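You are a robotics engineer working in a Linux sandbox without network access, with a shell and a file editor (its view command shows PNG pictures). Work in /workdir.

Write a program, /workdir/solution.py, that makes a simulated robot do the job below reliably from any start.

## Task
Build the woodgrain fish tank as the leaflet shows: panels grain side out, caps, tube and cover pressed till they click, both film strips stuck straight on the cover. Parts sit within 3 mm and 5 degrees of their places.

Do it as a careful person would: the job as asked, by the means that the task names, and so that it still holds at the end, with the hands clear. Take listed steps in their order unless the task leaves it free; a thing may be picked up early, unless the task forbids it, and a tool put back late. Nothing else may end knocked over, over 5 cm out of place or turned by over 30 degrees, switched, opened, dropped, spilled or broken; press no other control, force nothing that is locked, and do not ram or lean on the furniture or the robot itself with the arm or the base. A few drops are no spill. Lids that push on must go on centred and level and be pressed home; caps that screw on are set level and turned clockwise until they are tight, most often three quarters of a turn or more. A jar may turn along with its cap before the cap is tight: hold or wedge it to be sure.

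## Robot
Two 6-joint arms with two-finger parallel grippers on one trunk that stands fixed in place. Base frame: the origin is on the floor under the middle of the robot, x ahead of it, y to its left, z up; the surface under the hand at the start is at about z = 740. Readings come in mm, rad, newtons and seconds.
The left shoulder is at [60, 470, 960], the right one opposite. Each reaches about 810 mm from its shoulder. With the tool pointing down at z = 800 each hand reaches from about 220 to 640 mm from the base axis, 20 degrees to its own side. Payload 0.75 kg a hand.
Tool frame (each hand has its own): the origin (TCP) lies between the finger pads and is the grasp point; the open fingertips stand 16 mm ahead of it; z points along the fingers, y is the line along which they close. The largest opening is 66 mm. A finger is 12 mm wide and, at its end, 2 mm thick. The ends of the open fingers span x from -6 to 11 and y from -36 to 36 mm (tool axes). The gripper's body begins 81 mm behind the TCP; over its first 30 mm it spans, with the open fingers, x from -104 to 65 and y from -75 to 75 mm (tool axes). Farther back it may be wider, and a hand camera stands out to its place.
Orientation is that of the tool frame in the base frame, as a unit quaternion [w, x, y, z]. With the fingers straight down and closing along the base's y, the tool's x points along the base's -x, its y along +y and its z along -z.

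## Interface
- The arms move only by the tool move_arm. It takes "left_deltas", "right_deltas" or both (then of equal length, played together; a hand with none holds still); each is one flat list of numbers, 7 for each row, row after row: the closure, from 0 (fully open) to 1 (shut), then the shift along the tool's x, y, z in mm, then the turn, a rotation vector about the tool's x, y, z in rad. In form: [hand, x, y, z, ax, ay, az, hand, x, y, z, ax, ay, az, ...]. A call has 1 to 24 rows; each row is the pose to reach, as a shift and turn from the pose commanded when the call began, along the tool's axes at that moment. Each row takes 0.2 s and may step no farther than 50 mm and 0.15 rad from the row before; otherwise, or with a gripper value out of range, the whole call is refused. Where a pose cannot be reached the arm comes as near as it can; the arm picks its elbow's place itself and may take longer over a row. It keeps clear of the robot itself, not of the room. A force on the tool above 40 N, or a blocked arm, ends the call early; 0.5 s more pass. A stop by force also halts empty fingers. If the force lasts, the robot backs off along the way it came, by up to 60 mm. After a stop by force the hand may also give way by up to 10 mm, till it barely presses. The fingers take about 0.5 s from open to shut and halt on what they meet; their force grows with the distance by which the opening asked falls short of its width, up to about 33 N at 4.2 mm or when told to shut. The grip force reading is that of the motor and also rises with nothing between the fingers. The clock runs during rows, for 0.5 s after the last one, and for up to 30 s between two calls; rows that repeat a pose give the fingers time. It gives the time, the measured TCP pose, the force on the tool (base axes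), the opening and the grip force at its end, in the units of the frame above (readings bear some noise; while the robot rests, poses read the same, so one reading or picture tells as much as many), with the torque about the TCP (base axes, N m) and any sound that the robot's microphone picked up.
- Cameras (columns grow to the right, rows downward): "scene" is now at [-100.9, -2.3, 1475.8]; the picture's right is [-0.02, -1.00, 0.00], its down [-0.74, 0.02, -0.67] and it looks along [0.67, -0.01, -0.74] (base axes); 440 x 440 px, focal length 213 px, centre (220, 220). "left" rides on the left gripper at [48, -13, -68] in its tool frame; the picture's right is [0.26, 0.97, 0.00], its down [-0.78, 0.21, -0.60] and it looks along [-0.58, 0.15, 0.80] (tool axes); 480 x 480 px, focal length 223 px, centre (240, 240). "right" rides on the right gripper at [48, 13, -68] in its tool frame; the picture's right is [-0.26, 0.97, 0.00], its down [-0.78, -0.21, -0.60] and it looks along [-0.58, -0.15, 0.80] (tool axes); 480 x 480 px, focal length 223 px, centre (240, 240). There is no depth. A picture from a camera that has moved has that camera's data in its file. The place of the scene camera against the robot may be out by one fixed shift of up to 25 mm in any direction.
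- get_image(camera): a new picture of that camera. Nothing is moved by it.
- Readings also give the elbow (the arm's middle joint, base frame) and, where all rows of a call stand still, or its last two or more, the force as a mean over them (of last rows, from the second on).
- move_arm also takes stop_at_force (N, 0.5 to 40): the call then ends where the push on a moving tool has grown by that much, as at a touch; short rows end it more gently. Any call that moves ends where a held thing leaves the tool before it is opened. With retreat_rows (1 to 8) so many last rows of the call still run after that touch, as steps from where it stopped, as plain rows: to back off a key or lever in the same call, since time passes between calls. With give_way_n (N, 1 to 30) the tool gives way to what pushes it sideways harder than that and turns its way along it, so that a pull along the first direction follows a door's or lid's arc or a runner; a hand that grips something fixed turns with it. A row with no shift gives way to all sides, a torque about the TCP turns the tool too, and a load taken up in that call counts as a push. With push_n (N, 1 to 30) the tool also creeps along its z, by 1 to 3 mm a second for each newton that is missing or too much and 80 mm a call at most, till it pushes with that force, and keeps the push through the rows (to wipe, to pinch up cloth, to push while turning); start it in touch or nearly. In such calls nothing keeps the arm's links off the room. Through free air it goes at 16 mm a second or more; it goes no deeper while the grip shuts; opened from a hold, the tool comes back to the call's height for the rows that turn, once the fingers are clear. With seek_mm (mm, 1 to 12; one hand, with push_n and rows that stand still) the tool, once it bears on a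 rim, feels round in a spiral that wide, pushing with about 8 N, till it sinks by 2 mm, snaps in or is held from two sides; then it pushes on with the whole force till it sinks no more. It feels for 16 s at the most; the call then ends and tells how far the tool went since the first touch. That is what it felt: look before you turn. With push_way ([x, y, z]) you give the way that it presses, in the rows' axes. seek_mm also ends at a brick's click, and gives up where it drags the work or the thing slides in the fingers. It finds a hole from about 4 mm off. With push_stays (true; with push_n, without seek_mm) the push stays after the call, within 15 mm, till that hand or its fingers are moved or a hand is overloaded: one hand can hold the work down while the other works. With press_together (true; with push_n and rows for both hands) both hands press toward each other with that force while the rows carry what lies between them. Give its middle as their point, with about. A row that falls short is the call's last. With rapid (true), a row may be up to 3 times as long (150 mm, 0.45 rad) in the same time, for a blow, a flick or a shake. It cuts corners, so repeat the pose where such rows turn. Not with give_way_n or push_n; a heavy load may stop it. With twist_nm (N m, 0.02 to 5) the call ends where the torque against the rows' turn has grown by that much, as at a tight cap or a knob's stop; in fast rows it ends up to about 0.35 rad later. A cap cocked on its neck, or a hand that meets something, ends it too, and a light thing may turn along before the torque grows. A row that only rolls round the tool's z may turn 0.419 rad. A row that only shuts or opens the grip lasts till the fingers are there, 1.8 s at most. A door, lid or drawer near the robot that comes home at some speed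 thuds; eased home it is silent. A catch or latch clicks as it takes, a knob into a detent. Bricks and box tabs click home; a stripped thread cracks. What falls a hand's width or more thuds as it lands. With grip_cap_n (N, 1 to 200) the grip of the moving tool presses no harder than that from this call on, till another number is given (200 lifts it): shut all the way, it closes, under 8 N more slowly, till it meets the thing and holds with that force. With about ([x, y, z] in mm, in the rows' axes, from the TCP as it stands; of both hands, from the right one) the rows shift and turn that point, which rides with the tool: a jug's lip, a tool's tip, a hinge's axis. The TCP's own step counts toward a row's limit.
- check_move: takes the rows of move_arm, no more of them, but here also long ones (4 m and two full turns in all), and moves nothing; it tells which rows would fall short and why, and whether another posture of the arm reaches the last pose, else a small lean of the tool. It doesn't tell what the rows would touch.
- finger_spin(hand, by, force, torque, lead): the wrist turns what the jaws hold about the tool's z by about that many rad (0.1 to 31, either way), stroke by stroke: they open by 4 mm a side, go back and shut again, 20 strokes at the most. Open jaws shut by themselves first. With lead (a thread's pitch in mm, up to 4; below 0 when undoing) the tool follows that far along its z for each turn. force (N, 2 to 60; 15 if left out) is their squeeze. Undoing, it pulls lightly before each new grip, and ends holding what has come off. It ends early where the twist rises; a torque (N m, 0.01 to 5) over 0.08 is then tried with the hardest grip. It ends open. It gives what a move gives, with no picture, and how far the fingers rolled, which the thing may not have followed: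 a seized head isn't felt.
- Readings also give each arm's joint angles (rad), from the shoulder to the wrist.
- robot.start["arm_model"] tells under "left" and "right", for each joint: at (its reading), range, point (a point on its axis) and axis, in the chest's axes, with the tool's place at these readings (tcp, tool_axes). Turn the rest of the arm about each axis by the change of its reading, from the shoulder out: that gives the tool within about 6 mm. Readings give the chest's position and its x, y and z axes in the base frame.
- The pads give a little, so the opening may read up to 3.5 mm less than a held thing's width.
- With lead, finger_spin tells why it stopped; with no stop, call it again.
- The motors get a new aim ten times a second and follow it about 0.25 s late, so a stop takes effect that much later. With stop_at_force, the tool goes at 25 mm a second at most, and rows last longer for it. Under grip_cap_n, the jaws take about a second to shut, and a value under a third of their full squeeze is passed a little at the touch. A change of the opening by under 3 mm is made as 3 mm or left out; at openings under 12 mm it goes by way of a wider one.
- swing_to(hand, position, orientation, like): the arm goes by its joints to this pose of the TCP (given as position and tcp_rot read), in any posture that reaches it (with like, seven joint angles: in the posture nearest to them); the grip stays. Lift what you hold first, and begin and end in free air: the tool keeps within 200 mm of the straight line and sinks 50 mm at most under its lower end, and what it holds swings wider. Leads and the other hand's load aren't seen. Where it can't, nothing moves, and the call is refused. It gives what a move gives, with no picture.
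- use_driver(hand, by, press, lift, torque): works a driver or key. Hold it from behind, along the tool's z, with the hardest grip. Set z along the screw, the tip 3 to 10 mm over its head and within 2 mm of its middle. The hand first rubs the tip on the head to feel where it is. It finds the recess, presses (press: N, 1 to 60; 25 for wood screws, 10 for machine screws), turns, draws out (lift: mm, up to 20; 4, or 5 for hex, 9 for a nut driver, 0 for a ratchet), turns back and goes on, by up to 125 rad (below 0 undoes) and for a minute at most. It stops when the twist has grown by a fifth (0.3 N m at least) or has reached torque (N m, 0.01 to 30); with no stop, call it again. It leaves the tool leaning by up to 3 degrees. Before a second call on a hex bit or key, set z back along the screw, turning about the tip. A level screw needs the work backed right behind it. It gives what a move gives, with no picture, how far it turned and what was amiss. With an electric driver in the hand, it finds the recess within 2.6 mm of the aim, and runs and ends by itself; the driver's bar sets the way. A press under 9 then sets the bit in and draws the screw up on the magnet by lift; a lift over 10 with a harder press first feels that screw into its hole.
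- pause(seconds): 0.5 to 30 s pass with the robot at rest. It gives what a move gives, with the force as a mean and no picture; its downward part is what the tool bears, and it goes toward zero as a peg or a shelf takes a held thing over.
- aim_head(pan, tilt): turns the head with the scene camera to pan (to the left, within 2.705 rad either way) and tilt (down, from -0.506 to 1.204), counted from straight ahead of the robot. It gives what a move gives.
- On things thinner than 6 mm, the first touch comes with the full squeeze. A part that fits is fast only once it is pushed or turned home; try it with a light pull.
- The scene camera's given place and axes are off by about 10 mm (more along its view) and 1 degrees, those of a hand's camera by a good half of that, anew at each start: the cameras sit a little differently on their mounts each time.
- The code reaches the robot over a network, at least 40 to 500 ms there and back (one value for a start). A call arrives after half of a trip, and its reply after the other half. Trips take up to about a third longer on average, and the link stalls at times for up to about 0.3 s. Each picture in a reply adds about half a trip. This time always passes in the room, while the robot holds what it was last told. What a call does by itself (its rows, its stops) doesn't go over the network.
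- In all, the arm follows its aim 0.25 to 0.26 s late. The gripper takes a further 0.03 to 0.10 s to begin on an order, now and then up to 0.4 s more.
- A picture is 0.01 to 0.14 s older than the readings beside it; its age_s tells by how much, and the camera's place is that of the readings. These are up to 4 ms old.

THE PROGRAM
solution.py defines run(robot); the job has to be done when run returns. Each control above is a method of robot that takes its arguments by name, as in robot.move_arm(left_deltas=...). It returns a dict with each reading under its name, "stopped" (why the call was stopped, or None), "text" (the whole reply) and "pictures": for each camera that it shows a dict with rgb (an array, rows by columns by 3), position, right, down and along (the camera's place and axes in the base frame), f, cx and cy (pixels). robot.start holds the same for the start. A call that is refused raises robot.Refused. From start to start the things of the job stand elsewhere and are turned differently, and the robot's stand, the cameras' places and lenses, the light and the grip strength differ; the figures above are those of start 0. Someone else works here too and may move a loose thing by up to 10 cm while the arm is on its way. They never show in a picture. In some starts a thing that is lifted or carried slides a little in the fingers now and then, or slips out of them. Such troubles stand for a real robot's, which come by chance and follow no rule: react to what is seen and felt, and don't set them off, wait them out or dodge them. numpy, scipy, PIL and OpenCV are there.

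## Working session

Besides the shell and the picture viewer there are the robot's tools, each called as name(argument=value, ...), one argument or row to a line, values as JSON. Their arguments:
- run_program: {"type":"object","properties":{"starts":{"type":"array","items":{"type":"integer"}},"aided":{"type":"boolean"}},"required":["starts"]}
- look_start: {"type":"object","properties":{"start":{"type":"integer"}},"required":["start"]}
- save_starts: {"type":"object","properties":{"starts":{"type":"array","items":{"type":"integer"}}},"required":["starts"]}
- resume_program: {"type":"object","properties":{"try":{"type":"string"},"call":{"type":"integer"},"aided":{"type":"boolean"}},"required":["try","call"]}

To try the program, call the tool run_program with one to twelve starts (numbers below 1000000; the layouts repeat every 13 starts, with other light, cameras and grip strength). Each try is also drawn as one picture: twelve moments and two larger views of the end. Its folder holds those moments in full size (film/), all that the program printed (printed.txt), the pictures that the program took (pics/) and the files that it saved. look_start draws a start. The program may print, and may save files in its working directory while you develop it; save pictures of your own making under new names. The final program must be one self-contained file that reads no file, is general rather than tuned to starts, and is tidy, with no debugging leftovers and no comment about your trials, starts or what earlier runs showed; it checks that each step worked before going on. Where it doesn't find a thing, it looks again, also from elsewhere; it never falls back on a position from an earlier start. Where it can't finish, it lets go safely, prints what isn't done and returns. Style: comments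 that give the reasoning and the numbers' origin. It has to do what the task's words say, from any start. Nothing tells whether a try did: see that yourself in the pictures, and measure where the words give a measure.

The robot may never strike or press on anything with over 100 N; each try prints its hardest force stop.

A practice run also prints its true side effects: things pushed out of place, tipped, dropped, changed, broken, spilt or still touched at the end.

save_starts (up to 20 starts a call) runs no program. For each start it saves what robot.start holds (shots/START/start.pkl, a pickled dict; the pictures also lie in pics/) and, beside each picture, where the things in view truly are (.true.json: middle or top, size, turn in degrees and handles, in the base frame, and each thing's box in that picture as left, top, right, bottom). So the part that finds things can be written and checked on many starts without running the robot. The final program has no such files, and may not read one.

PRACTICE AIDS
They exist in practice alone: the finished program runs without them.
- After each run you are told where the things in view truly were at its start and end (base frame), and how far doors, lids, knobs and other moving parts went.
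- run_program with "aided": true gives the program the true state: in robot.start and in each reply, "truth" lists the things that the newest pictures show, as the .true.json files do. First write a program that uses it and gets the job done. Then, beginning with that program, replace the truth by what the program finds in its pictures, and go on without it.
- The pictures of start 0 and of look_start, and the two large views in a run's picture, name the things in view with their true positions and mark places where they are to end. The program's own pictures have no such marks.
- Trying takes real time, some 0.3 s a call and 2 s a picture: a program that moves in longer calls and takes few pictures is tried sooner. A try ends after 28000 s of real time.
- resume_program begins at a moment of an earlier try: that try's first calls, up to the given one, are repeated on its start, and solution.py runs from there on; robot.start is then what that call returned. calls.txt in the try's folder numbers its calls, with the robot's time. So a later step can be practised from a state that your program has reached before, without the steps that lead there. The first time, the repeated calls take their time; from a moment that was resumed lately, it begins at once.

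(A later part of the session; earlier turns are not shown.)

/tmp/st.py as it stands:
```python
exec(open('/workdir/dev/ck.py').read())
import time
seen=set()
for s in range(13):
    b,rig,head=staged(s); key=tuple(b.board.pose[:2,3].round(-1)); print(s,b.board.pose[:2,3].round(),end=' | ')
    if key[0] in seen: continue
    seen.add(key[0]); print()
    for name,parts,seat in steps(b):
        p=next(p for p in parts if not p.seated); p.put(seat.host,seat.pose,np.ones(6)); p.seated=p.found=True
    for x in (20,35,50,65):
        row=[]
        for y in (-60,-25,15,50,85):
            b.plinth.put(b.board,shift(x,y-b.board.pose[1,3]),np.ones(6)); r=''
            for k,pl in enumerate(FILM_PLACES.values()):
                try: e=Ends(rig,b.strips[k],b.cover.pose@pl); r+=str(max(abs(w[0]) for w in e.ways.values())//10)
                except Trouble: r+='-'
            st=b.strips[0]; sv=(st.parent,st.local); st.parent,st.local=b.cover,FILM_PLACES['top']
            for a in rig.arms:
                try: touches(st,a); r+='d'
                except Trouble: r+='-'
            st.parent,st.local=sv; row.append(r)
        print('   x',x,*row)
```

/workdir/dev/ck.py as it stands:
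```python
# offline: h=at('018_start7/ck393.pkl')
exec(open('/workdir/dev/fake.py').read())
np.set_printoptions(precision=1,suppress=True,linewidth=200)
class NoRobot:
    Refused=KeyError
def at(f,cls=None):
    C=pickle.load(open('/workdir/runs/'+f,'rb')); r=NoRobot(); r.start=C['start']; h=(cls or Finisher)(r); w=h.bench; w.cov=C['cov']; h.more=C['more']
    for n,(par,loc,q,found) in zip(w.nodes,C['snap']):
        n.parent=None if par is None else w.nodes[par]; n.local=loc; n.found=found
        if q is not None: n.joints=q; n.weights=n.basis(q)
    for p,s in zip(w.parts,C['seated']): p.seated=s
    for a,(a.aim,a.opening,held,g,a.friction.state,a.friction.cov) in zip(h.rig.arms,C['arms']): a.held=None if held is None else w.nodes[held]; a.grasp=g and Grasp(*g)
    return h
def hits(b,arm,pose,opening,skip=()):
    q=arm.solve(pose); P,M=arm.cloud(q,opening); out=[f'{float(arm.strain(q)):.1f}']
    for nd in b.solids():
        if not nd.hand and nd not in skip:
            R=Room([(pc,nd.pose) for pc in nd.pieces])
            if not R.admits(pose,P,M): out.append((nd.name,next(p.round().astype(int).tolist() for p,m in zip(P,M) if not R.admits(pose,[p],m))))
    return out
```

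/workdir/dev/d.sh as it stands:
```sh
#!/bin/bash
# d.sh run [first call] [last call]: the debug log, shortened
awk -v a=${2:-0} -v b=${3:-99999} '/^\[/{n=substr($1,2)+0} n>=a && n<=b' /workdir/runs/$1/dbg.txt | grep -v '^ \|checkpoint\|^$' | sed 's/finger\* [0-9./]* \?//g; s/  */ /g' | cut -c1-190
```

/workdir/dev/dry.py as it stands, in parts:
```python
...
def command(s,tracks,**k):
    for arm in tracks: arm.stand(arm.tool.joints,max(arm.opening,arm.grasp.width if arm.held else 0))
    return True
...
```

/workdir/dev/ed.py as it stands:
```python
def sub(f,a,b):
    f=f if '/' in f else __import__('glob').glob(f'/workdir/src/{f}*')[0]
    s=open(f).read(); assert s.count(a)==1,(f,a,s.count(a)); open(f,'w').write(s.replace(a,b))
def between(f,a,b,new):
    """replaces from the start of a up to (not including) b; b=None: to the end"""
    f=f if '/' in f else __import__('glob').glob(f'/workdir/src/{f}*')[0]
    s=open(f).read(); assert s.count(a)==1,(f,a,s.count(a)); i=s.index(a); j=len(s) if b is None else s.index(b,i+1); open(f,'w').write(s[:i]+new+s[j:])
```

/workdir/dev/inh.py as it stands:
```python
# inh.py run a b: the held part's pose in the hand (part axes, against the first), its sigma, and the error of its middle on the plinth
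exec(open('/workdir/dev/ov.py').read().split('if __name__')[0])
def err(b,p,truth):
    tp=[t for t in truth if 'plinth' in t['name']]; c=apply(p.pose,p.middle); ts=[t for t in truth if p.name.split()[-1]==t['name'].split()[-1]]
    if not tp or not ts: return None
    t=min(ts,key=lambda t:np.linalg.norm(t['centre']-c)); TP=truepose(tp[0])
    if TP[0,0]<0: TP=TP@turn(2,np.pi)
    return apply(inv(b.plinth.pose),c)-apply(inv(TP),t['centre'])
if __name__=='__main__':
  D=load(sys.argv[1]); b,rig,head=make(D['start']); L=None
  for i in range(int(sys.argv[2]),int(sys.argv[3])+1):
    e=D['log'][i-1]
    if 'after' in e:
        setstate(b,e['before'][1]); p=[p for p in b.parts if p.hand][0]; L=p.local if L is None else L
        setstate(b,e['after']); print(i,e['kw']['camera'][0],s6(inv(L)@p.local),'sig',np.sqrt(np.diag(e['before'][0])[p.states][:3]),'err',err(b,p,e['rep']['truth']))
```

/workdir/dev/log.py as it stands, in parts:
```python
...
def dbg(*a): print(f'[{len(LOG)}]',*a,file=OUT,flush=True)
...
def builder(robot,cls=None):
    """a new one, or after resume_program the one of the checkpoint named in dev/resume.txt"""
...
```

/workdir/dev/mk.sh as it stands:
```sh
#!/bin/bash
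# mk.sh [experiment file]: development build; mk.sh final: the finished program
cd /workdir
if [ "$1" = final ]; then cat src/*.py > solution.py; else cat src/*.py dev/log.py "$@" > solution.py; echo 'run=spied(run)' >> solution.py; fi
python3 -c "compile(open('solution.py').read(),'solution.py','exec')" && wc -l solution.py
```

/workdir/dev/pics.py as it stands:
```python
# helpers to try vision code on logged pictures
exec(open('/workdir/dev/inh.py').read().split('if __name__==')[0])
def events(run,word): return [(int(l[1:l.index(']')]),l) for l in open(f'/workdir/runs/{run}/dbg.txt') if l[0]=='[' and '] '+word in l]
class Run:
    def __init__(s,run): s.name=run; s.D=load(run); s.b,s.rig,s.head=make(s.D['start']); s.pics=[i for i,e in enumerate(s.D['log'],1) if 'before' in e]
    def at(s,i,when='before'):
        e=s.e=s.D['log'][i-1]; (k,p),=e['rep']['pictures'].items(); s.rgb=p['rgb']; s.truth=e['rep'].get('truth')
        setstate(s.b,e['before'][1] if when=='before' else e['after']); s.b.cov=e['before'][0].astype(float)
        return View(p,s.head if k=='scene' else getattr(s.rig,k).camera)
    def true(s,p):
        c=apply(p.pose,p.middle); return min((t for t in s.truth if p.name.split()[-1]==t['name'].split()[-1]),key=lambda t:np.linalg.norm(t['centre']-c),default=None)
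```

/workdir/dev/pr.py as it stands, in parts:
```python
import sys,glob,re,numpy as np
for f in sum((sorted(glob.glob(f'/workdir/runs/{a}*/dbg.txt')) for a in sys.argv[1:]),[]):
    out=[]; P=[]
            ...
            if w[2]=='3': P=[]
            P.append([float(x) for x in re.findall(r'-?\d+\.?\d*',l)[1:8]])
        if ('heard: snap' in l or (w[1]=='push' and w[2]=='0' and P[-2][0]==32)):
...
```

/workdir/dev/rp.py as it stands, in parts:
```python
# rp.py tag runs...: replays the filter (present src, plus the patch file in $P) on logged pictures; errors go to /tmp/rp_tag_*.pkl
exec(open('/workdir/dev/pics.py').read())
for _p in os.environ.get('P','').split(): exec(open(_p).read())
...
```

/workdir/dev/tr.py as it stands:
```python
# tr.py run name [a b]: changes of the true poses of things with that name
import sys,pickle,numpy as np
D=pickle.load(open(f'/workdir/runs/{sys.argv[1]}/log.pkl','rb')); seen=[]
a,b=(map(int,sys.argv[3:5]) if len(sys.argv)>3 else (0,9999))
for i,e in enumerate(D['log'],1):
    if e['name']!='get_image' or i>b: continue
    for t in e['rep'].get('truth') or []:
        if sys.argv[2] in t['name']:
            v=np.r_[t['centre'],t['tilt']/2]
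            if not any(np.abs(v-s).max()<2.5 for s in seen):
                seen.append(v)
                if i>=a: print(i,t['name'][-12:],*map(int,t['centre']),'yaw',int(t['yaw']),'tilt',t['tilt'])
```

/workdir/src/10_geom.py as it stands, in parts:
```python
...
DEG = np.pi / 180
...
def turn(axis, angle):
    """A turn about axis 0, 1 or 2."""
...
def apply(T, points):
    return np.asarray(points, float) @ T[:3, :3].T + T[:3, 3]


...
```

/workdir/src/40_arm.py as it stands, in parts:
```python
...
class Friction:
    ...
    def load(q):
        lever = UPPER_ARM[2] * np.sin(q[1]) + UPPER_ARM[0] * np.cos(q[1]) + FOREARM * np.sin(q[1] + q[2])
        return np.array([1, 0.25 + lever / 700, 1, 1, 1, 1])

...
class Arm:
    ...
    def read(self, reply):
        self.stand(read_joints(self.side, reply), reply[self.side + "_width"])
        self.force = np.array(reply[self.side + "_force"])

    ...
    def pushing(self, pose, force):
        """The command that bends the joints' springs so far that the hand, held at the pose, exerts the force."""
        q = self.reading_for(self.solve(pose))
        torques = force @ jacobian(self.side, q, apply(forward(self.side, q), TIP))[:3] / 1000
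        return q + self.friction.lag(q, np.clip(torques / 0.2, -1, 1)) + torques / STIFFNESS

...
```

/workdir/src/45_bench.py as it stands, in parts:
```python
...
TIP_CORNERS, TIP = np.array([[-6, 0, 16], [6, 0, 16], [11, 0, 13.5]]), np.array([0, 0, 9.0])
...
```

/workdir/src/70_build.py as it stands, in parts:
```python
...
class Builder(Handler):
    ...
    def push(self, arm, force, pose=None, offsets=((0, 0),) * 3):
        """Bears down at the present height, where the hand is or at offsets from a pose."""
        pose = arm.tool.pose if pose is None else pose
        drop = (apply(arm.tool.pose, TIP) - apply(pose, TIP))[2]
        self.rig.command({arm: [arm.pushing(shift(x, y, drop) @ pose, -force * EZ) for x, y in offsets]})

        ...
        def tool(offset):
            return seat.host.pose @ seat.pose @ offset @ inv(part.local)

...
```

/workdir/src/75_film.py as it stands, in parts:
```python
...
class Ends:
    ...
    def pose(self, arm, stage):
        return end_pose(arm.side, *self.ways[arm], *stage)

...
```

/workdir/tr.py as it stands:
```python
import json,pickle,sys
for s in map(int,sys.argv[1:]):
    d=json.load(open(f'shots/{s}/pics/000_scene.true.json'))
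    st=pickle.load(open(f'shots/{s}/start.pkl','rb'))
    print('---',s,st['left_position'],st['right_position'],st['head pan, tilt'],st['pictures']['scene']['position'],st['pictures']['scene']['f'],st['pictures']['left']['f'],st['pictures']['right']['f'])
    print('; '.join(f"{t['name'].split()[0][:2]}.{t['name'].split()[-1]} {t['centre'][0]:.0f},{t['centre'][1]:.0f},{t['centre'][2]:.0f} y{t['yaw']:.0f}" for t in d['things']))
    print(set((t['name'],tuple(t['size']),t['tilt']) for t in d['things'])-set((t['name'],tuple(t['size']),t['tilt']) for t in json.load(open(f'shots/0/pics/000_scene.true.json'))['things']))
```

run_program(
  starts=[47,49,50,52,53,54,55,56],
  aided=true,
)

```text
start 47: the program ran to its end; ended at 1413 s after 715 calls; force stops 0; side effects: none; picture: runs/029_start47/film.png
truly, at the start (base frame, mm): fish tank plinth middle [565.0, 31.0, 777.0], turned 88.0 degrees; long woodgrain panel middle [444.0, 330.0, 777.0], turned -90.0 degrees; long woodgrain panel middle [482.0, 330.0, 777.0], turned -90.0 degrees; short woodgrain panel middle [368.0, 330.0, 777.0], turned -90.0 degrees; short woodgrain panel middle [406.0, 330.0, 777.0], turned -90.0 degrees; small clear tank middle [587.0, 320.0, 809.0], turned -90.0 degrees; small tank hood middle [612.0, -297.0, 764.0], turned -96.0 degrees; small woodgrain film strip middle [360.0, 50.0, 772.0], turned -90.0 degrees; small woodgrain film strip middle [415.0, 50.0, 772.0], turned -90.0 degrees; corner cap middle [373.0, -40.0, 758.0], turned -10.0 degrees; corner cap middle [415.0, -102.0, 758.0], turned -90.0 degrees; corner cap middle [615.0, -139.0, 758.0], turned 172.0 degrees; corner cap middle [576.0, -116.0, 758.0], turned 153.0 degrees; lamp tube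 middle [385.0, -250.0, 768.0], turned -90.0 degrees; light cover middle [467.0, -250.0, 764.0], turned -90.0 degrees; waxed film block middle [388.0, 50.0, 761.0], turned -90.0 degrees
truly, at the end (base frame, mm): fish tank plinth middle [510.0, 17.0, 777.0], turned 94.0 degrees; long woodgrain panel middle [444.0, 13.0, 777.0], turned -86.0 degrees; short woodgrain panel middle [503.0, 124.0, 777.0], turned -176.0 degrees; small clear tank middle [510.0, 18.0, 817.0], turned -86.0 degrees; small tank hood middle [511.0, 18.0, 887.0], turned -86.0 degrees; small woodgrain film strip middle [552.0, 22.0, 912.0], turned -85.0 degrees; small woodgrain film strip middle [524.0, 19.0, 901.0], turned -85.0 degrees; corner cap middle [435.0, 120.0, 807.0], turned 153.0 degrees; light cover middle [541.0, 20.0, 896.0], turned -86.0 degrees; wooden panel stand middle [425.0, 330.0, 758.0], turned -90.0 degrees; wooden tube rest middle [385.0, -250.0, 761.0], turned -90.0 degrees; folded teal t-shirt middle [529.0, -719.0, 769.0], turned -89.0 degrees
The fish tank is built.
calls 715 pics 182 real 1493 in calls 1369

start 49: the program ran to its end; ended at 1388 s after 693 calls; force stops 0; side effects: none; picture: runs/029_start49/film.png
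truly, at the start (base frame, mm): fish tank plinth middle [500.0, 50.0, 777.0], turned -90.0 degrees; long woodgrain panel middle [394.0, 330.0, 777.0], turned -90.0 degrees; long woodgrain panel middle [432.0, 330.0, 777.0], turned -90.0 degrees; short woodgrain panel middle [318.0, 330.0, 777.0], turned -90.0 degrees; short woodgrain panel middle [356.0, 330.0, 777.0], turned -90.0 degrees; small clear tank middle [537.0, 320.0, 809.0], turned -90.0 degrees; small tank hood middle [590.0, -252.0, 764.0], turned -5.0 degrees; small woodgrain film strip middle [310.0, 50.0, 772.0], turned -90.0 degrees; small woodgrain film strip middle [365.0, 50.0, 772.0], turned -90.0 degrees; corner cap middle [286.0, -157.0, 758.0], turned 114.0 degrees; corner cap middle [426.0, -113.0, 758.0], turned -43.0 degrees; corner cap middle [525.0, -123.0, 758.0], turned 102.0 degrees; corner cap middle [471.0, -126.0, 758.0], turned 11.0 degrees; lamp tube middle [335.0, -250.0, 768.0], turned -90.0 degrees; light cover middle [417.0, -250.0, 764.0], turned -90.0 degrees; wooden tube rest middle [335.0, -250.0, 761.0], turned -90.0 degrees
truly, at the end (base frame, mm): fish tank plinth middle [470.0, 15.0, 777.0], turned -93.0 degrees; long woodgrain panel middle [537.0, 12.0, 777.0], turned 87.0 degrees; long woodgrain panel middle [403.0, 18.0, 777.0], turned -93.0 degrees; short woodgrain panel middle [465.0, -91.0, 777.0], turned -3.0 degrees; short woodgrain panel middle [476.0, 122.0, 777.0], turned 177.0 degrees; small clear tank middle [470.0, 14.0, 817.0], turned -93.0 degrees; small tank hood middle [469.0, 14.0, 887.0], turned -93.0 degrees; small woodgrain film strip middle [510.0, 11.0, 912.0], turned -92.0 degrees; small woodgrain film strip middle [482.0, 12.0, 901.0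], turned -93.0 degrees; corner cap middle [409.0, 126.0, 807.0], turned 66.0 degrees; light cover middle [499.0, 12.0, 896.0], turned -93.0 degrees; wooden panel stand middle [375.0, 330.0, 758.0], turned -90.0 degrees; wooden tube rest middle [335.0, -250.0, 761.0], turned -90.0 degrees; folded teal t-shirt middle [479.0, -719.0, 769.0], turned -89.0 degrees; folded teal t-shirt middle [496.0, -714.0, 749.0], turned -91.0 degrees
The fish tank is built.
calls 693 pics 175 real 1458 in calls 1331

start 50: the program ran to its end; ended at 1470 s after 700 calls; force stops 0; side effects: none; picture: runs/029_start50/film.png
truly, at the start (base frame, mm): fish tank plinth middle [500.0, 50.0, 777.0], turned -90.0 degrees; long woodgrain panel middle [394.0, 330.0, 777.0], turned -90.0 degrees; long woodgrain panel middle [432.0, 330.0, 777.0], turned -90.0 degrees; short woodgrain panel middle [318.0, 330.0, 777.0], turned -90.0 degrees; short woodgrain panel middle [356.0, 330.0, 777.0], turned -90.0 degrees; small clear tank middle [537.0, 320.0, 809.0], turned -90.0 degrees; small tank hood middle [641.0, -266.0, 763.0], turned 5.0 degrees; small woodgrain film strip middle [310.0, 50.0, 772.0], turned -90.0 degrees; small woodgrain film strip middle [365.0, 50.0, 772.0], turned -90.0 degrees; corner cap middle [356.0, -74.0, 758.0], turned -114.0 degrees; corner cap middle [513.0, -93.0, 758.0], turned -157.0 degrees; corner cap middle [422.0, -114.0, 758.0], turned -76.0 degrees; corner cap middle [596.0, -125.0, 758.0], turned 163.0 degrees; lamp tube middle [335.0, -250.0, 768.0], turned -90.0 degrees; light cover middle [451.0, -264.0, 764.0], turned 101.0 degrees; waxed film block middle [338.0, 50.0, 761.0], turned -90.0 degrees
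truly, at the end (base frame, mm): fish tank plinth middle [467.0, 20.0, 777.0], turned -86.0 degrees; long woodgrain panel middle [534.0, 24.0, 777.0], turned 94.0 degrees; long woodgrain panel middle [400.0, 15.0, 777.0], turned -86.0 degrees; short woodgrain panel middle [474.0, -86.0, 777.0], turned 4.0 degrees; short woodgrain panel middle [460.0, 126.0, 777.0], turned -176.0 degrees; small clear tank middle [468.0, 19.0, 817.0], turned -86.0 degrees; small tank hood middle [469.0, 19.0, 887.0], turned -86.0 degrees; small woodgrain film strip middle [510.0, 22.0, 912.0], turned -86.0 degrees; small woodgrain film strip middle [480.0, 21.0, 898.0], turned -86.0 degrees; corner cap middle [393.0, 123.0, 807.0], turned 179.0 degrees; light cover middle [499.0, 21.0, 896.0], turned -87.0 degrees; wooden panel stand middle [375.0, 330.0, 758.0], turned -90.0 degrees; wooden tube rest middle [336.0, -250.0, 761.0], turned -90.0 degrees; folded teal t-shirt middle [479.0, -719.0, 769.0], turned -89.0 degrees; folded teal t-shirt middle [496.0, -714.0, 749.0], turned -91.0 degrees
The fish tank is built.
calls 700 pics 185 real 1585 in calls 1452

start 52: the program ran to its end; ended at 1334 s after 614 calls; force stops 0; side effects: none; picture: runs/029_start52/film.png
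truly, at the start (base frame, mm): fish tank plinth middle [509.0, 30.0, 777.0], turned -90.0 degrees; long woodgrain panel middle [394.0, 280.0, 777.0], turned -90.0 degrees; long woodgrain panel middle [432.0, 280.0, 777.0], turned -90.0 degrees; short woodgrain panel middle [318.0, 280.0, 777.0], turned -90.0 degrees; short woodgrain panel middle [356.0, 280.0, 777.0], turned -90.0 degrees; small clear tank middle [537.0, 270.0, 809.0], turned -90.0 degrees; small tank hood middle [530.0, -344.0, 764.0], turned 92.0 degrees; small woodgrain film strip middle [310.0, 0.0, 772.0], turned -90.0 degrees; small woodgrain film strip middle [365.0, 0.0, 772.0], turned -90.0 degrees; corner cap middle [318.0, 111.0, 758.0], turned -24.0 degrees; corner cap middle [344.0, -188.0, 758.0], turned -176.0 degrees; corner cap middle [697.0, -268.0, 749.0], turned 96.0 degrees; corner cap middle [374.0, -146.0, 758.0], turned 137.0 degrees; lamp tube middle [335.0, -300.0, 768.0], turned -90.0 degrees; light cover middle [401.0, -342.0, 764.0], turned 88.0 degrees; wooden tube rest middle [335.0, -300.0, 761.0], turned -90.0 degrees
truly, at the end (base frame, mm): fish tank plinth middle [458.0, 16.0, 777.0], turned -90.0 degrees; long woodgrain panel middle [525.0, 16.0, 777.0], turned 90.0 degrees; long woodgrain panel middle [391.0, 16.0, 777.0], turned -90.0 degrees; short woodgrain panel middle [457.0, 122.0, 777.0], turned -180.0 degrees; short woodgrain panel middle [458.0, -91.0, 777.0], turned 0.0 degrees; small clear tank middle [458.0, 15.0, 817.0], turned -90.0 degrees; small tank hood middle [458.0, 14.0, 887.0], turned -90.0 degrees; small woodgrain film strip middle [499.0, 14.0, 911.0], turned -89.0 degrees; small woodgrain film strip middle [471.0, 15.0, 900.0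], turned -90.0 degrees; corner cap middle [526.0, -92.0, 807.0], turned 71.0 degrees; light cover middle [488.0, 14.0, 896.0], turned -90.0 degrees; wooden tube rest middle [337.0, -300.0, 761.0], turned -90.0 degrees; wooden panel stand middle [376.0, 280.0, 758.0], turned -90.0 degrees
The fish tank is built.
calls 614 pics 157 real 1372 in calls 1255

start 53: the program ran to its end; ended at 1324 s after 680 calls; force stops 0; side effects: none; picture: runs/029_start53/film.png
truly, at the start (base frame, mm): fish tank plinth middle [548.0, 47.0, 777.0], turned -89.0 degrees; long woodgrain panel middle [440.0, 326.0, 777.0], turned -89.0 degrees; long woodgrain panel middle [478.0, 326.0, 777.0], turned -89.0 degrees; short woodgrain panel middle [364.0, 325.0, 777.0], turned -89.0 degrees; short woodgrain panel middle [402.0, 326.0, 777.0], turned -89.0 degrees; small clear tank middle [582.0, 317.0, 809.0], turned -89.0 degrees; small tank hood middle [630.0, -256.0, 764.0], turned -10.0 degrees; small woodgrain film strip middle [358.0, 45.0, 772.0], turned -89.0 degrees; small woodgrain film strip middle [413.0, 46.0, 772.0], turned -89.0 degrees; corner cap middle [366.0, -59.0, 758.0], turned -95.0 degrees; corner cap middle [419.0, -128.0, 758.0], turned 9.0 degrees; corner cap middle [455.0, -133.0, 758.0], turned -104.0 degrees; corner cap middle [580.0, -110.0, 758.0], turned 71.0 degrees; lamp tube middle [386.0, -255.0, 768.0], turned -89.0 degrees; light cover middle [467.0, -334.0, 764.0], turned -88.0 degrees; wooden tube rest middle [386.0, -255.0, 761.0], turned -89.0 degrees
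truly, at the end (base frame, mm): fish tank plinth middle [510.0, 14.0, 777.0], turned -91.0 degrees; long woodgrain panel middle [443.0, 16.0, 777.0], turned -91.0 degrees; short woodgrain panel middle [512.0, 120.0, 777.0], turned 179.0 degrees; short woodgrain panel middle [508.0, -93.0, 777.0], turned -1.0 degrees; small clear tank middle [511.0, 13.0, 817.0], turned -91.0 degrees; small tank hood middle [512.0, 12.0, 887.0], turned -91.0 degrees; small woodgrain film strip middle [554.0, 10.0, 912.0], turned -91.0 degrees; small woodgrain film strip middle [525.0, 11.0, 900.0], turned -91.0 degrees; corner cap middle [445.0, 122.0, 807.0], turned -150.0 degrees; light cover middle [542.0, 11.0, 896.0], turned -91.0 degrees; wooden panel stand middle [419.0, 326.0, 758.0], turned -89.0 degrees; wooden tube rest middle [384.0, -255.0, 761.0], turned -89.0 degrees
The fish tank is built.
calls 680 pics 175 real 1378 in calls 1269

start 54: the program ran to its end; ended at 1275 s after 665 calls; force stops 0; side effects: none; picture: runs/029_start54/film.png
truly, at the start (base frame, mm): fish tank plinth middle [500.0, 50.0, 777.0], turned -90.0 degrees; long woodgrain panel middle [394.0, 330.0, 777.0], turned -90.0 degrees; long woodgrain panel middle [432.0, 330.0, 777.0], turned -90.0 degrees; short woodgrain panel middle [318.0, 330.0, 777.0], turned -90.0 degrees; short woodgrain panel middle [356.0, 330.0, 777.0], turned -90.0 degrees; small clear tank middle [537.0, 320.0, 809.0], turned -90.0 degrees; small tank hood middle [540.0, -250.0, 764.0], turned -90.0 degrees; small woodgrain film strip middle [310.0, 50.0, 772.0], turned -90.0 degrees; small woodgrain film strip middle [365.0, 50.0, 772.0], turned -90.0 degrees; corner cap middle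 [366.0, 191.0, 758.0], turned 52.0 degrees; corner cap middle [359.0, -83.0, 758.0], turned 98.0 degrees; corner cap middle [415.0, -102.0, 758.0], turned -90.0 degrees; corner cap middle [364.0, -127.0, 758.0], turned 159.0 degrees; lamp tube middle [335.0, -250.0, 768.0], turned -90.0 degrees; light cover middle [417.0, -250.0, 764.0], turned -90.0 degrees; wooden tube rest middle [335.0, -250.0, 761.0], turned -90.0 degrees
truly, at the end (base frame, mm): fish tank plinth middle [481.0, 17.0, 777.0], turned -91.0 degrees; long woodgrain panel middle [414.0, 19.0, 777.0], turned -91.0 degrees; short woodgrain panel middle [479.0, -90.0, 777.0], turned -1.0 degrees; short woodgrain panel middle [483.0, 124.0, 777.0], turned 179.0 degrees; small clear tank middle [482.0, 16.0, 817.0], turned -91.0 degrees; small tank hood middle [483.0, 15.0, 887.0], turned -91.0 degrees; small woodgrain film strip middle [524.0, 15.0, 912.0], turned -91.0 degrees; small woodgrain film strip middle [496.0, 15.0, 901.0], turned -91.0 degrees; corner cap middle [416.0, 126.0, 807.0], turned -176.0 degrees; light cover middle [513.0, 15.0, 896.0], turned -91.0 degrees; wooden panel stand middle [380.0, 330.0, 758.0], turned -90.0 degrees; wooden tube rest middle [335.0, -250.0, 761.0], turned -90.0 degrees; folded teal t-shirt middle [479.0, -719.0, 769.0], turned -89.0 degrees; folded teal t-shirt middle [496.0, -714.0, 749.0], turned -91.0 degrees
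The fish tank is built.
calls 665 pics 171 real 1368 in calls 1249

start 55: the program ran to its end; ended at 1284 s after 664 calls; force stops 0; side effects: none; picture: runs/029_start55/film.png
truly, at the start (base frame, mm): fish tank plinth middle [546.0, 25.0, 777.0], turned -81.0 degrees; long woodgrain panel middle [444.0, 280.0, 777.0], turned -90.0 degrees; long woodgrain panel middle [482.0, 280.0, 777.0], turned -90.0 degrees; short woodgrain panel middle [368.0, 280.0, 777.0], turned -90.0 degrees; short woodgrain panel middle [406.0, 280.0, 777.0], turned -90.0 degrees; small clear tank middle [587.0, 270.0, 809.0], turned -90.0 degrees; small tank hood middle [676.0, -338.0, 763.0], turned -94.0 degrees; small woodgrain film strip middle [360.0, 0.0, 772.0], turned -90.0 degrees; small woodgrain film strip middle [415.0, 0.0, 772.0], turned -90.0 degrees; corner cap middle [384.0, 86.0, 758.0], turned -150.0 degrees; corner cap middle [561.0, -138.0, 758.0], turned 163.0 degrees; corner cap middle [519.0, -217.0, 758.0], turned 96.0 degrees; corner cap middle [592.0, -173.0, 758.0], turned 12.0 degrees; lamp tube middle [385.0, -300.0, 768.0], turned -90.0 degrees; light cover middle [467.0, -300.0, 764.0], turned -90.0 degrees; waxed film block middle [388.0, 0.0, 761.0], turned -90.0 degrees
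truly, at the end (base frame, mm): fish tank plinth middle [509.0, -2.0, 777.0], turned -90.0 degrees; long woodgrain panel middle [431.0, -9.0, 769.0], turned -90.0 degrees; short woodgrain panel middle [509.0, -108.0, 777.0], turned 0.0 degrees; small clear tank middle [508.0, -2.0, 817.0], turned -90.0 degrees; small tank hood middle [508.0, -3.0, 887.0], turned -90.0 degrees; small woodgrain film strip middle [360.0, 0.0, 772.0], turned -90.0 degrees; small woodgrain film strip middle [415.0, 0.0, 772.0], turned -90.0 degrees; corner cap middle [441.0, -109.0, 807.0], turned -32.0 degrees; light cover middle [500.0, -64.0, 901.0], turned -106.0 degrees; wooden tube rest middle [385.0, -300.0, 761.0], turned -90.0 degrees; wooden panel stand middle [419.0, 283.0, 758.0], turned -92.0 degrees
Gave up: a part isn't in sight. Not done: the cover, laying the film strip on the top, pressing the film strip on the top, laying the film strip on the slope, pressing the film strip on the slope.
calls 664 pics 219 real 1316 in calls 1123

start 56: the program ran to its end; ended at 457 s after 226 calls; force stops 0; side effects: aq cap3 is still touched; picture: runs/029_start56/film.png
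truly, at the start (base frame, mm): fish tank plinth middle [534.0, 95.0, 777.0], turned -90.0 degrees; long woodgrain panel middle [394.0, 380.0, 777.0], turned -90.0 degrees; long woodgrain panel middle [432.0, 380.0, 777.0], turned -90.0 degrees; short woodgrain panel middle [318.0, 380.0, 777.0], turned -90.0 degrees; short woodgrain panel middle [356.0, 380.0, 777.0], turned -90.0 degrees; small clear tank middle [537.0, 370.0, 809.0], turned -90.0 degrees; small tank hood middle [589.0, -282.0, 764.0], turned -117.0 degrees; small woodgrain film strip middle [310.0, 100.0, 772.0], turned -90.0 degrees; small woodgrain film strip middle [365.0, 100.0, 772.0], turned -90.0 degrees; corner cap middle [336.0, 9.0, 758.0], turned -164.0 degrees; corner cap middle [550.0, -68.0, 758.0], turned 78.0 degrees; corner cap middle [587.0, -45.0, 758.0], turned -172.0 degrees; corner cap middle [433.0, -65.0, 758.0], turned -135.0 degrees; lamp tube middle [335.0, -200.0, 768.0], turned -90.0 degrees; light cover middle [417.0, -200.0, 764.0], turned -90.0 degrees; wooden tube rest middle [335.0, -200.0, 761.0], turned -90.0 degrees
truly, at the end (base frame, mm): fish tank plinth middle [462.0, 64.0, 777.0], turned -90.0 degrees; long woodgrain panel middle [528.0, 64.0, 777.0], turned 90.0 degrees; long woodgrain panel middle [395.0, 64.0, 777.0], turned -90.0 degrees; short woodgrain panel middle [462.0, 170.0, 777.0], turned -180.0 degrees; short woodgrain panel middle [462.0, -44.0, 777.0], turned 0.0 degrees; small clear tank middle [537.0, 370.0, 809.0], turned -90.0 degrees; small tank hood middle [589.0, -282.0, 764.0], turned -117.0 degrees; small woodgrain film strip middle [310.0, 100.0, 772.0], turned -90.0 degrees; small woodgrain film strip middle [365.0, 100.0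, 772.0], turned -90.0 degrees; corner cap middle [529.0, 171.0, 807.0], turned -166.0 degrees; corner cap middle [550.0, -68.0, 758.0], turned 78.0 degrees; corner cap middle [587.0, -45.0, 758.0], turned -172.0 degrees; corner cap middle [529.0, -44.0, 850.0], turned 177.0 degrees; lamp tube middle [335.0, -200.0, 768.0], turned -90.0 degrees; light cover middle [417.0, -200.0, 764.0], turned -90.0 degrees; green project board middle [445.0, 100.0, 744.0], turned -90.0 degrees
lgerror_svd_nonconvergence
    raise LinAlgError("SVD did not converge")
numpy.linalg.LinAlgError: SVD did not converge

calls 226 pics 70 real 493 in calls 420
```

```bash
cd /workdir; python3 dev/st.py 029 | sed -E 's/(cap|hood|cover|long|short|tank|tube)@[0-9]*:[-0-9p,]{1,14} \|//g' | cut -c1-700; tail -22 runs/029_start56/dbg.txt | grep -v '\^\^' | cut -c1-150
```

```text
47 | !no clear way@7 |   !the cap won't click@274 | lost cap@307 |    !the tube has turned in the fingers@492 | cover@561:2p,0,1p
49 |     !the cap won't click@348 |    !no room for a hand at the film str@578
50 | lost strip@178 | lost hood@228 |    lost strip@409 |   !no room for a hand at the film str@563
52 |  !the cap won't click@223 |    cover@452:0p,0,0p
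53 | lost plinth@44 | !the plinth has been moved@44 |    !the cap won't click@351 |   cover@512:2p,0,1p
54 |  !the cap won't click@234 | cap@242:7p,7p,7p,7p,7p,7,7,4p,0p |    !no room for a hand at the film str@574
55 |  !the long panel has turned in the f@84 | >>None | the left wrist leant on something, up to 6 N@110 | lost plinth,panel,panel,panel,panel@213 | lost strip@220 |  lost hood@280 |   >> 6 (left hand): the held thing left the tool; the commanded @405 | !stopped on the way@405 | tank@446:42p,24,43,30p,0p |  >> 17 (right hand): the held thing left the tool; the commande@546 | !stopped on the way@546 | !a part isn't in sight@577
56 | cap@179:3p,2p
  File "solution.py", line 2046, in insert
    self.look(arm.camera)
  File "solution.py", line 2402, in look
    v=_look(s,camera,*a,**k); v.entry['after']=snapshot(s.bench); sh,n=tally(v.supports.values())
  File "solution.py", line 1576, in look
    supports = bench.fit(view, bodies)
  File "solution.py", line 2393, in fit
    s=_fit(w,view,bodies,*a,**k)
  File "solution.py", line 700, in fit
    change = self.search(marks, moved)
  File "solution.py", line 667, in search
    U, S, Vt = np.linalg.svd(H @ root, full_matrices=False)
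    u, s, vh = gufunc(a, signature=signature)
    raise LinAlgError("SVD did not converge")
numpy.linalg.LinAlgError: SVD did not converge
```

```bash
cd /workdir; python3 dev/tr.py 029_start55 "long" | cut -c1-160 | head -24; python3 dev/tr.py 029_start55 "cover" | cut -c1-160 | tail -6
```

```text
3 dgrain panel 444 280 777 yaw -90 tilt 5
3 dgrain panel 482 280 777 yaw -90 tilt 5
48 dgrain panel 444 280 838 yaw -90 tilt 5
53 dgrain panel 376 -86 969 yaw 88 tilt 1
62 dgrain panel 578 -6 838 yaw 91 tilt 0
67 dgrain panel 578 -4 826 yaw 91 tilt 3
70 dgrain panel 577 -4 801 yaw 91 tilt 0
73 dgrain panel 578 -3 781 yaw 91 tilt 0
75 dgrain panel 577 -2 823 yaw 91 tilt 3
88 dgrain panel 379 -84 972 yaw 89 tilt 0
96 dgrain panel 577 0 834 yaw 91 tilt 0
101 dgrain panel 580 -1 831 yaw 92 tilt 4
104 dgrain panel 580 -5 809 yaw 91 tilt 2
107 dgrain panel 579 -4 777 yaw 91 tilt 0
121 dgrain panel 483 281 839 yaw -90 tilt 5
123 dgrain panel 444 -7 838 yaw -89 tilt 1
127 dgrain panel 445 -7 826 yaw -89 tilt 3
130 dgrain panel 437 -7 803 yaw -89 tilt 3
133 dgrain panel 438 -9 777 yaw -89 tilt 0
137 dgrain panel 432 -9 769 yaw -89 tilt 6
202 dgrain panel 580 -7 777 yaw 90 tilt 0
459 dgrain panel 576 -2 777 yaw 90 tilt 0
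3 light cover 467 -300 764 yaw -90 tilt 0
545 light cover 467 -301 806 yaw -90 tilt 0
549 light cover 500 -64 901 yaw -106 tilt 157
```

```bash
cd /workdir; f(){ dev/d.sh $1 $2 $3 | grep -v "plan_route\|pick\|clasp\|SEATED\|insert" | sed 's/ [0-9]*s$//' | cut -c1-100; echo; }; f 029_start47 255 274;  f 029_start52 206 223; f 029_start53 343 351; f 029_start49 340 348;  f 029_start54 226 234
```

```text
[259] look r 0.97/580
[263] push 3 tip [565.8 -96.4 821. ] force [5.2 3.3 9.4] 
[264] push 8 tip [565.3 -96.5 820.9] force [ 0.9 0.3 10.8] 
[265] push 12 tip [564.6 -96.6 820.5] force [ 6.2 5.6 15.1] 
[266] push 16 tip [563.9 -97.8 820.2] force [ 7.4 5.1 17.3] 
[267] push 20 tip [563. -98.1 820.1] force [ 7.1 6. 19.1] 
[268] push 24 tip [562.2 -98.6 820.3] force [11.7 9. 22. ] 
[269] push 28 tip [562.2 -98.7 820.1] force [13.1 9. 23.5] 
[270] push 32 tip [562.4 -98.7 819.8] force [11.8 9.1 27.5] 
[271] push 36 tip [562.3 -98.9 819.5] force [13.4 9.9 31.4] 
[272] push 0.15 tip [563.6 -98.6 821.4] force [5.9 4. 5.3]
[274] look r 0.98/422
[274] TROUBLE the cap won't click

[206] look l 0.93/941
[212] push 3 tip [518.9 125.7 823.1] force [ 4.2 -2.2 8.6] 
[213] push 8 tip [518.7 126. 822.9] force [ 2.2 -2.4 11.7]
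[214] push 12 tip [518.6 127.3 822.3] force [ 0.3 -1.3 12.2] 
[215] push 16 tip [518.7 128. 822. ] force [ 1.6 -2. 17. ] 
[216] push 20 tip [518.4 128.2 822. ] force [ 5.9 -5.1 18.9] 
[217] push 24 tip [518.3 128.5 821.9] force [ 7.2 -5.5 21.2] 
[218] push 28 tip [517.7 128.4 821.7] force [ 7.6 -6.1 26.2] 
[219] push 32 tip [517.6 128.5 821.6] force [ 4.3 -4. 26.3]
[220] push 36 tip [517.4 129. 821.9] force [11.4 -8.2 31.1]
[221] push 0.15 tip [517.1 128. 823.1] force [-0.6 -1.3 6.4]
[223] look l 0.94/692
[223] TROUBLE the cap won't click

[343] push 16 tip [449. 123. 821.] force [-0.4 -0.6 16.5] 
[344] push 20 tip [448.3 123.5 820.6] force [ 3.6 -4.7 22. ] 
[345] push 24 tip [448.1 123.7 820.7] force [ 7. -4.2 24.4] 
[346] push 28 tip [448.1 123.8 820.6] force [ 1.7 -1.6 26.3] 
[347] push 32 tip [448.3 123.9 820.6] force [ 4.8 -3.3 32.5] 
[348] push 36 tip [448.4 124. 820.5] force [ 6.1 -5.5 35.3] 
[349] push 0.15 tip [449.1 122.9 820.8] force [ 0.7 -2.2 8.5]
[351] look l 0.91/483 short panel 0.48/21
[351] TROUBLE the cap won't click

[340] push 16 tip [388.4 -95.7 821.3] force [ 2.1 0.8 18.9] 
[341] push 20 tip [388.2 -95.9 821.4] force [ 1.3 0. 19.3]
[342] push 24 tip [388.2 -95.8 821.2] force [ 5.3 2.5 27.1] 
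[343] push 28 tip [387.9 -96. 821.4] force [ 3.5 2. 26.3] 
[344] push 32 tip [387.8 -95.9 821.3] force [ 4. 2.6 29.3] 
[345] push 36 tip [387.8 -95.9 821.2] force [ 6. 4.5 35.4] 
[346] push 0.15 tip [388.3 -95.4 821.8] force [ 0.3 -0.6 7.8]
[348] look r 0.93/624 film strip 0.69/26
[348] TROUBLE the cap won't click

[226] push 16 tip [517.3 140.9 819.9] force [ 4. -2.2 15.4] 
[227] push 20 tip [517.3 141.1 819.8] force [ 9.4 -6.4 18.3]
[228] push 24 tip [517.5 141. 819.6] force [ 8.8 -7.1 22.2] 
[229] push 28 tip [517.2 141.1 819.2] force [10.1 -7.5 24.8] 
[230] push 32 tip [517.1 141.1 819. ] force [11.4 -8.7 27.6] 
[231] push 36 tip [516.9 141.1 818.8] force [11. -8.1 29.3] 
[232] push 0.15 tip [517.5 140.3 820.3] force [ 1.8 -2.1 5.9]
[234] look l 0.96/317
[234] TROUBLE the cap won't click
```

```bash
cd /workdir; cat > dev/ph.py <<'E'
# every press_home: result, true pose of the part before and after
exec(open('/workdir/dev/pics.py').read())
import glob,os,re
for run in [os.path.basename(f) for a in sys.argv[1:] for f in sorted(glob.glob(f'/workdir/runs/{a}*'))]:
    R=Run(run); E=events(run,''); 
    for k,(i,l) in enumerate(E):
        if '] press_home' not in l: continue
        j=next(j for j,m in E[k:] if 'push 0.15' in m or 'TROUBLE' in m); ok=any('snap' in m for n,m in E[k:] if n<=j)
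        P=[m for n,m in E[k:] if n<j and '] push' in m]
        def tru(n):
            R.at(n,'after'); p=min((p for p in R.b.caps),key=lambda p:np.linalg.norm(p.pose[:3,3]-tip)); t=R.true(p); h=R.true(R.b.plinth)
            d=turn(2,-(h['yaw']+90)*DEG)[:3,:3]@np.subtract(t['centre'],h['centre'])
            return f"{np.abs(d)-[67.5,107.5,30]} t{t['tilt']}"
        if not P: continue
        tip=np.array(re.findall(r'-?\d+\.?\d*',P[0])[2:5],float)
        print(run[-7:],i,'ok ' if ok else 'BAD',P[-1].split()[2],tru(max(n for n in R.pics if n<j)),'->',tru(min(n for n in R.pics if n>j)))
E
python3 dev/ph.py 029
```

```text
start47 254 BAD 36 [ 0.4 -0.7  1. ] t0 -> [ 0.4 -0.7  1. ] t0
start49 235 ok  20 [ 0.5 -0.5  1. ] t0 -> [ 0.5 -0.5  0. ] t0
start49 283 ok  20 [0.5 0.5 1. ] t0 -> [ 0.5 -0.5  0. ] t0
start49 328 BAD 36 [-0.5  0.5  1. ] t0 -> [-0.5  0.5  1. ] t0
start49 375 ok  20 [0.5 0.5 1. ] t0 -> [0.5 0.5 0. ] t0
start50 258 ok  16 [ 0.4 -0.7  1. ] t0 -> [ 0.4 -0.7  0. ] t0
start50 302 ok  16 [ 1.4 -0.7  1. ] t0 -> [ 0.4 -0.7  0. ] t0
start52 200 BAD 36 [ 0.5 -0.5  1. ] t0 -> [ 0.5 -0.5  1. ] t0
start52 309 ok  20 [ 0.5 -0.5  1. ] t0 -> [ 0.5 -0.5  0. ] t0
start53 252 ok  20 [-0.4  0.7  1. ] t0 -> [-0.4 -0.3  0. ] t0
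start53 331 BAD 36 [0.4 0.3 1. ] t0 -> [0.4 0.3 1. ] t0
start54 213 BAD 36 [ 0.5 -0.5  1. ] t0 -> [-0.5  0.5  1. ] t0
start54 277 ok  20 [0.4 0.3 1. ] t0 -> [-0.6  0.3  0. ] t0
start54 375 ok  12 [0.4 0.3 1. ] t0 -> [0.4 0.3 0. ] t0
start55 253 ok  20 [-0.5  0.5  1. ] t0 -> [-0.5  0.5  0. ] t0
start55 310 ok  24 [ 0.5 -0.5  1. ] t0 -> [-0.5 -0.5  0. ] t0
start55 379 ok  16 [-0.5  0.5  1. ] t0 -> [-0.5  0.5  0. ] t0
start56 198 ok  24 [0.5 0.5 1. ] t0 -> [-0.5 -0.5  0. ] t0
```

```bash
cd /workdir; ls runs/029_start53/ck3* runs/029_start49/ck3* runs/029_start47/ck2*; : > dev/resume.txt; cat > exp/wig.py <<'E'
def run(robot):
    RUN,CALL=open('/workdir/dev/case.txt').read().split()
    h=builder(robot); D=pickle.load(open(f'/workdir/runs/{RUN}/log.pkl','rb'))['log']
    for e in D[:int(CALL)]:
        for side,(aim,q) in e.get('aims',{}).items(): arm=getattr(h.rig,side); arm.aim=aim
    del D
    arm.opening=9; pose=arm.tool.pose; angles=np.linspace(0,2.5*np.pi,13)
    for force,radius in ((24,1.5),(24,3),(24,4.5),(4,1.5),(24,0),(4,3),(24,0)):
        h.push(arm,force,pose,radius*np.c_[np.cos(angles),np.sin(angles)]); dbg(radius)
        if h.rig.clicks: break
    print('clicks',h.rig.clicks,force,radius)
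E
dev/mk.sh exp/wig.py; echo "029_start53 348" > dev/case.txt; echo 029_start53/$(cd runs/029_start53; ls ck3* | head -1) >> dev/resume.txt; cat dev/resume.txt
```

```text
runs/029_start47/ck219.pkl
runs/029_start49/ck391.pkl
runs/029_start53/ck380.pkl
2471 solution.py
029_start53/ck380.pkl
```

resume_program(
  try="029_start53",
  call=348,
)

```text
start 53: the program ran to its end; ended at 712 s after 3 calls; force stops 0; side effects: aq cap2 is still touched; picture: runs/030_start53/film.png
truly, at the start (base frame, mm): fish tank plinth middle [548.0, 47.0, 777.0], turned -89.0 degrees; long woodgrain panel middle [440.0, 326.0, 777.0], turned -89.0 degrees; long woodgrain panel middle [478.0, 326.0, 777.0], turned -89.0 degrees; short woodgrain panel middle [364.0, 325.0, 777.0], turned -89.0 degrees; short woodgrain panel middle [402.0, 326.0, 777.0], turned -89.0 degrees; small clear tank middle [582.0, 317.0, 809.0], turned -89.0 degrees; small tank hood middle [630.0, -256.0, 764.0], turned -10.0 degrees; small woodgrain film strip middle [358.0, 45.0, 772.0], turned -89.0 degrees; small woodgrain film strip middle [413.0, 46.0, 772.0], turned -89.0 degrees; corner cap middle [366.0, -59.0, 758.0], turned -95.0 degrees; corner cap middle [419.0, -128.0, 758.0], turned 9.0 degrees; corner cap middle [455.0, -133.0, 758.0], turned -104.0 degrees; corner cap middle [580.0, -110.0, 758.0], turned 71.0 degrees; lamp tube middle [386.0, -255.0, 768.0], turned -89.0 degrees; light cover middle [467.0, -334.0, 764.0], turned -88.0 degrees; wooden tube rest middle [386.0, -255.0, 761.0], turned -89.0 degrees
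truly, at the end (base frame, mm): fish tank plinth middle [512.0, 15.0, 777.0], turned -91.0 degrees; long woodgrain panel middle [579.0, 14.0, 777.0], turned 89.0 degrees; long woodgrain panel middle [444.0, 17.0, 777.0], turned -91.0 degrees; short woodgrain panel middle [513.0, 122.0, 777.0], turned 179.0 degrees; short woodgrain panel middle [509.0, -91.0, 777.0], turned -1.0 degrees; small clear tank middle [583.0, 317.0, 809.0], turned -90.0 degrees; small tank hood middle [630.0, -256.0, 764.0], turned -10.0 degrees; small woodgrain film strip middle [358.0, 45.0, 772.0], turned -89.0 degrees; small woodgrain film strip middle [413.0, 46.0, 772.0], turned -89.0 degrees; corner cap middle [581.0, 122.0, 807.0], turned -21.0 degrees; corner cap middle [577.0, -93.0, 807.0], turned -57.0 degrees; corner cap middle [446.0, 124.0, 807.0], turned -147.0 degrees; lamp tube middle [386.0, -255.0, 768.0], turned -89.0 degrees; light cover middle [467.0, -334.0, 764.0], turned -88.0 degrees; waxed film block middle [385.0, 45.0, 761.0], turned -89.0 degrees; green project board middle [493.0, 46.0, 744.0], turned -89.0 degrees
clicks 1 24 4.5
calls 383 pics 0 real 15 in calls 14
```

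```bash
cd /workdir; python3 - <<'E'
exec(open('/workdir/dev/ed.py').read())
between('exp/wig.py','    for force,radius in','    print(','''    for force,radius in ((24,2),(24,4),(24,6),(8,2),(24,0),(8,4),(24,0)):
        h.rig.command({arm:[arm.pushing(pose,np.array([radius*np.cos(a),radius*np.sin(a),-force])) for a in np.linspace(0,4*np.pi,24)]}); dbg(force,radius,apply(arm.tool.pose,TIP),arm.force)
        if h.rig.clicks: break
''')
E
dev/mk.sh exp/wig.py; echo "029_start47 271" > dev/case.txt; echo 029_start47/ck219.pkl > dev/resume.txt
```

```text
2471 solution.py
```

resume_program(
  try="029_start47",
  call=271,
)

```text
start 47: the program ran to its end; ended at 588 s after 7 calls; force stops 0; side effects: none; picture: runs/031_start47/film.png
truly, at the start (base frame, mm): fish tank plinth middle [565.0, 31.0, 777.0], turned 88.0 degrees; long woodgrain panel middle [444.0, 330.0, 777.0], turned -90.0 degrees; long woodgrain panel middle [482.0, 330.0, 777.0], turned -90.0 degrees; short woodgrain panel middle [368.0, 330.0, 777.0], turned -90.0 degrees; short woodgrain panel middle [406.0, 330.0, 777.0], turned -90.0 degrees; small clear tank middle [587.0, 320.0, 809.0], turned -90.0 degrees; small tank hood middle [612.0, -297.0, 764.0], turned -96.0 degrees; small woodgrain film strip middle [360.0, 50.0, 772.0], turned -90.0 degrees; small woodgrain film strip middle [415.0, 50.0, 772.0], turned -90.0 degrees; corner cap middle [373.0, -40.0, 758.0], turned -10.0 degrees; corner cap middle [415.0, -102.0, 758.0], turned -90.0 degrees; corner cap middle [615.0, -139.0, 758.0], turned 172.0 degrees; corner cap middle [576.0, -116.0, 758.0], turned 153.0 degrees; lamp tube middle [385.0, -250.0, 768.0], turned -90.0 degrees; light cover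 middle [467.0, -250.0, 764.0], turned -90.0 degrees; waxed film block middle [388.0, 50.0, 761.0], turned -90.0 degrees
truly, at the end (base frame, mm): fish tank plinth middle [503.0, 27.0, 777.0], turned 89.0 degrees; long woodgrain panel middle [570.0, 25.0, 777.0], turned 89.0 degrees; long woodgrain panel middle [436.0, 28.0, 777.0], turned -91.0 degrees; short woodgrain panel middle [506.0, 133.0, 777.0], turned 179.0 degrees; short woodgrain panel middle [500.0, -79.0, 777.0], turned -1.0 degrees; small clear tank middle [587.0, 320.0, 809.0], turned -90.0 degrees; small tank hood middle [612.0, -297.0, 764.0], turned -96.0 degrees; small woodgrain film strip middle [360.0, 50.0, 772.0], turned -90.0 degrees; small woodgrain film strip middle [415.0, 50.0, 772.0], turned -90.0 degrees; corner cap middle [568.0, -82.0, 808.0], turned 131.0 degrees; corner cap middle [573.0, 133.0, 807.0], turned -43.0 degrees; corner cap middle [615.0, -139.0, 758.0], turned 172.0 degrees; corner cap middle [576.0, -116.0, 758.0], turned 153.0 degrees; lamp tube middle [385.0, -250.0, 768.0], turned -90.0 degrees; light cover middle [467.0, -250.0, 764.0], turned -90.0 degrees; green project board middle [495.0, 50.0, 744.0], turned -90.0 degrees
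clicks 0 24 0
calls 226 pics 0 real 39 in calls 38
```

```bash
cd /workdir; cat runs/031_start47/dbg.txt | cut -c1-120
```

```text
[220] 24 2 [ 561.2 -100.2  819.9] [-2.8 -0.9 18.2]
[221] 24 4 [ 564.9 -109.   817.2] [ 3.2  1.2 23.5]
[222] 24 6 [ 553.9 -125.1  772.1] [-3.7 -2.4 -0.1]
[223] 8 2 [ 554.  -112.4  780.9] [-0.3  0.  -1.2]
[224] 24 0 [ 544.  -109.6  774.4] [2.  1.2 0.7]
[225] 8 4 [ 559.6 -116.   784.3] [ 4.7  2.7 -1. ]
[226] 24 0 [ 546.8 -108.6  780. ] [-2.  -2.6  1.4]
```

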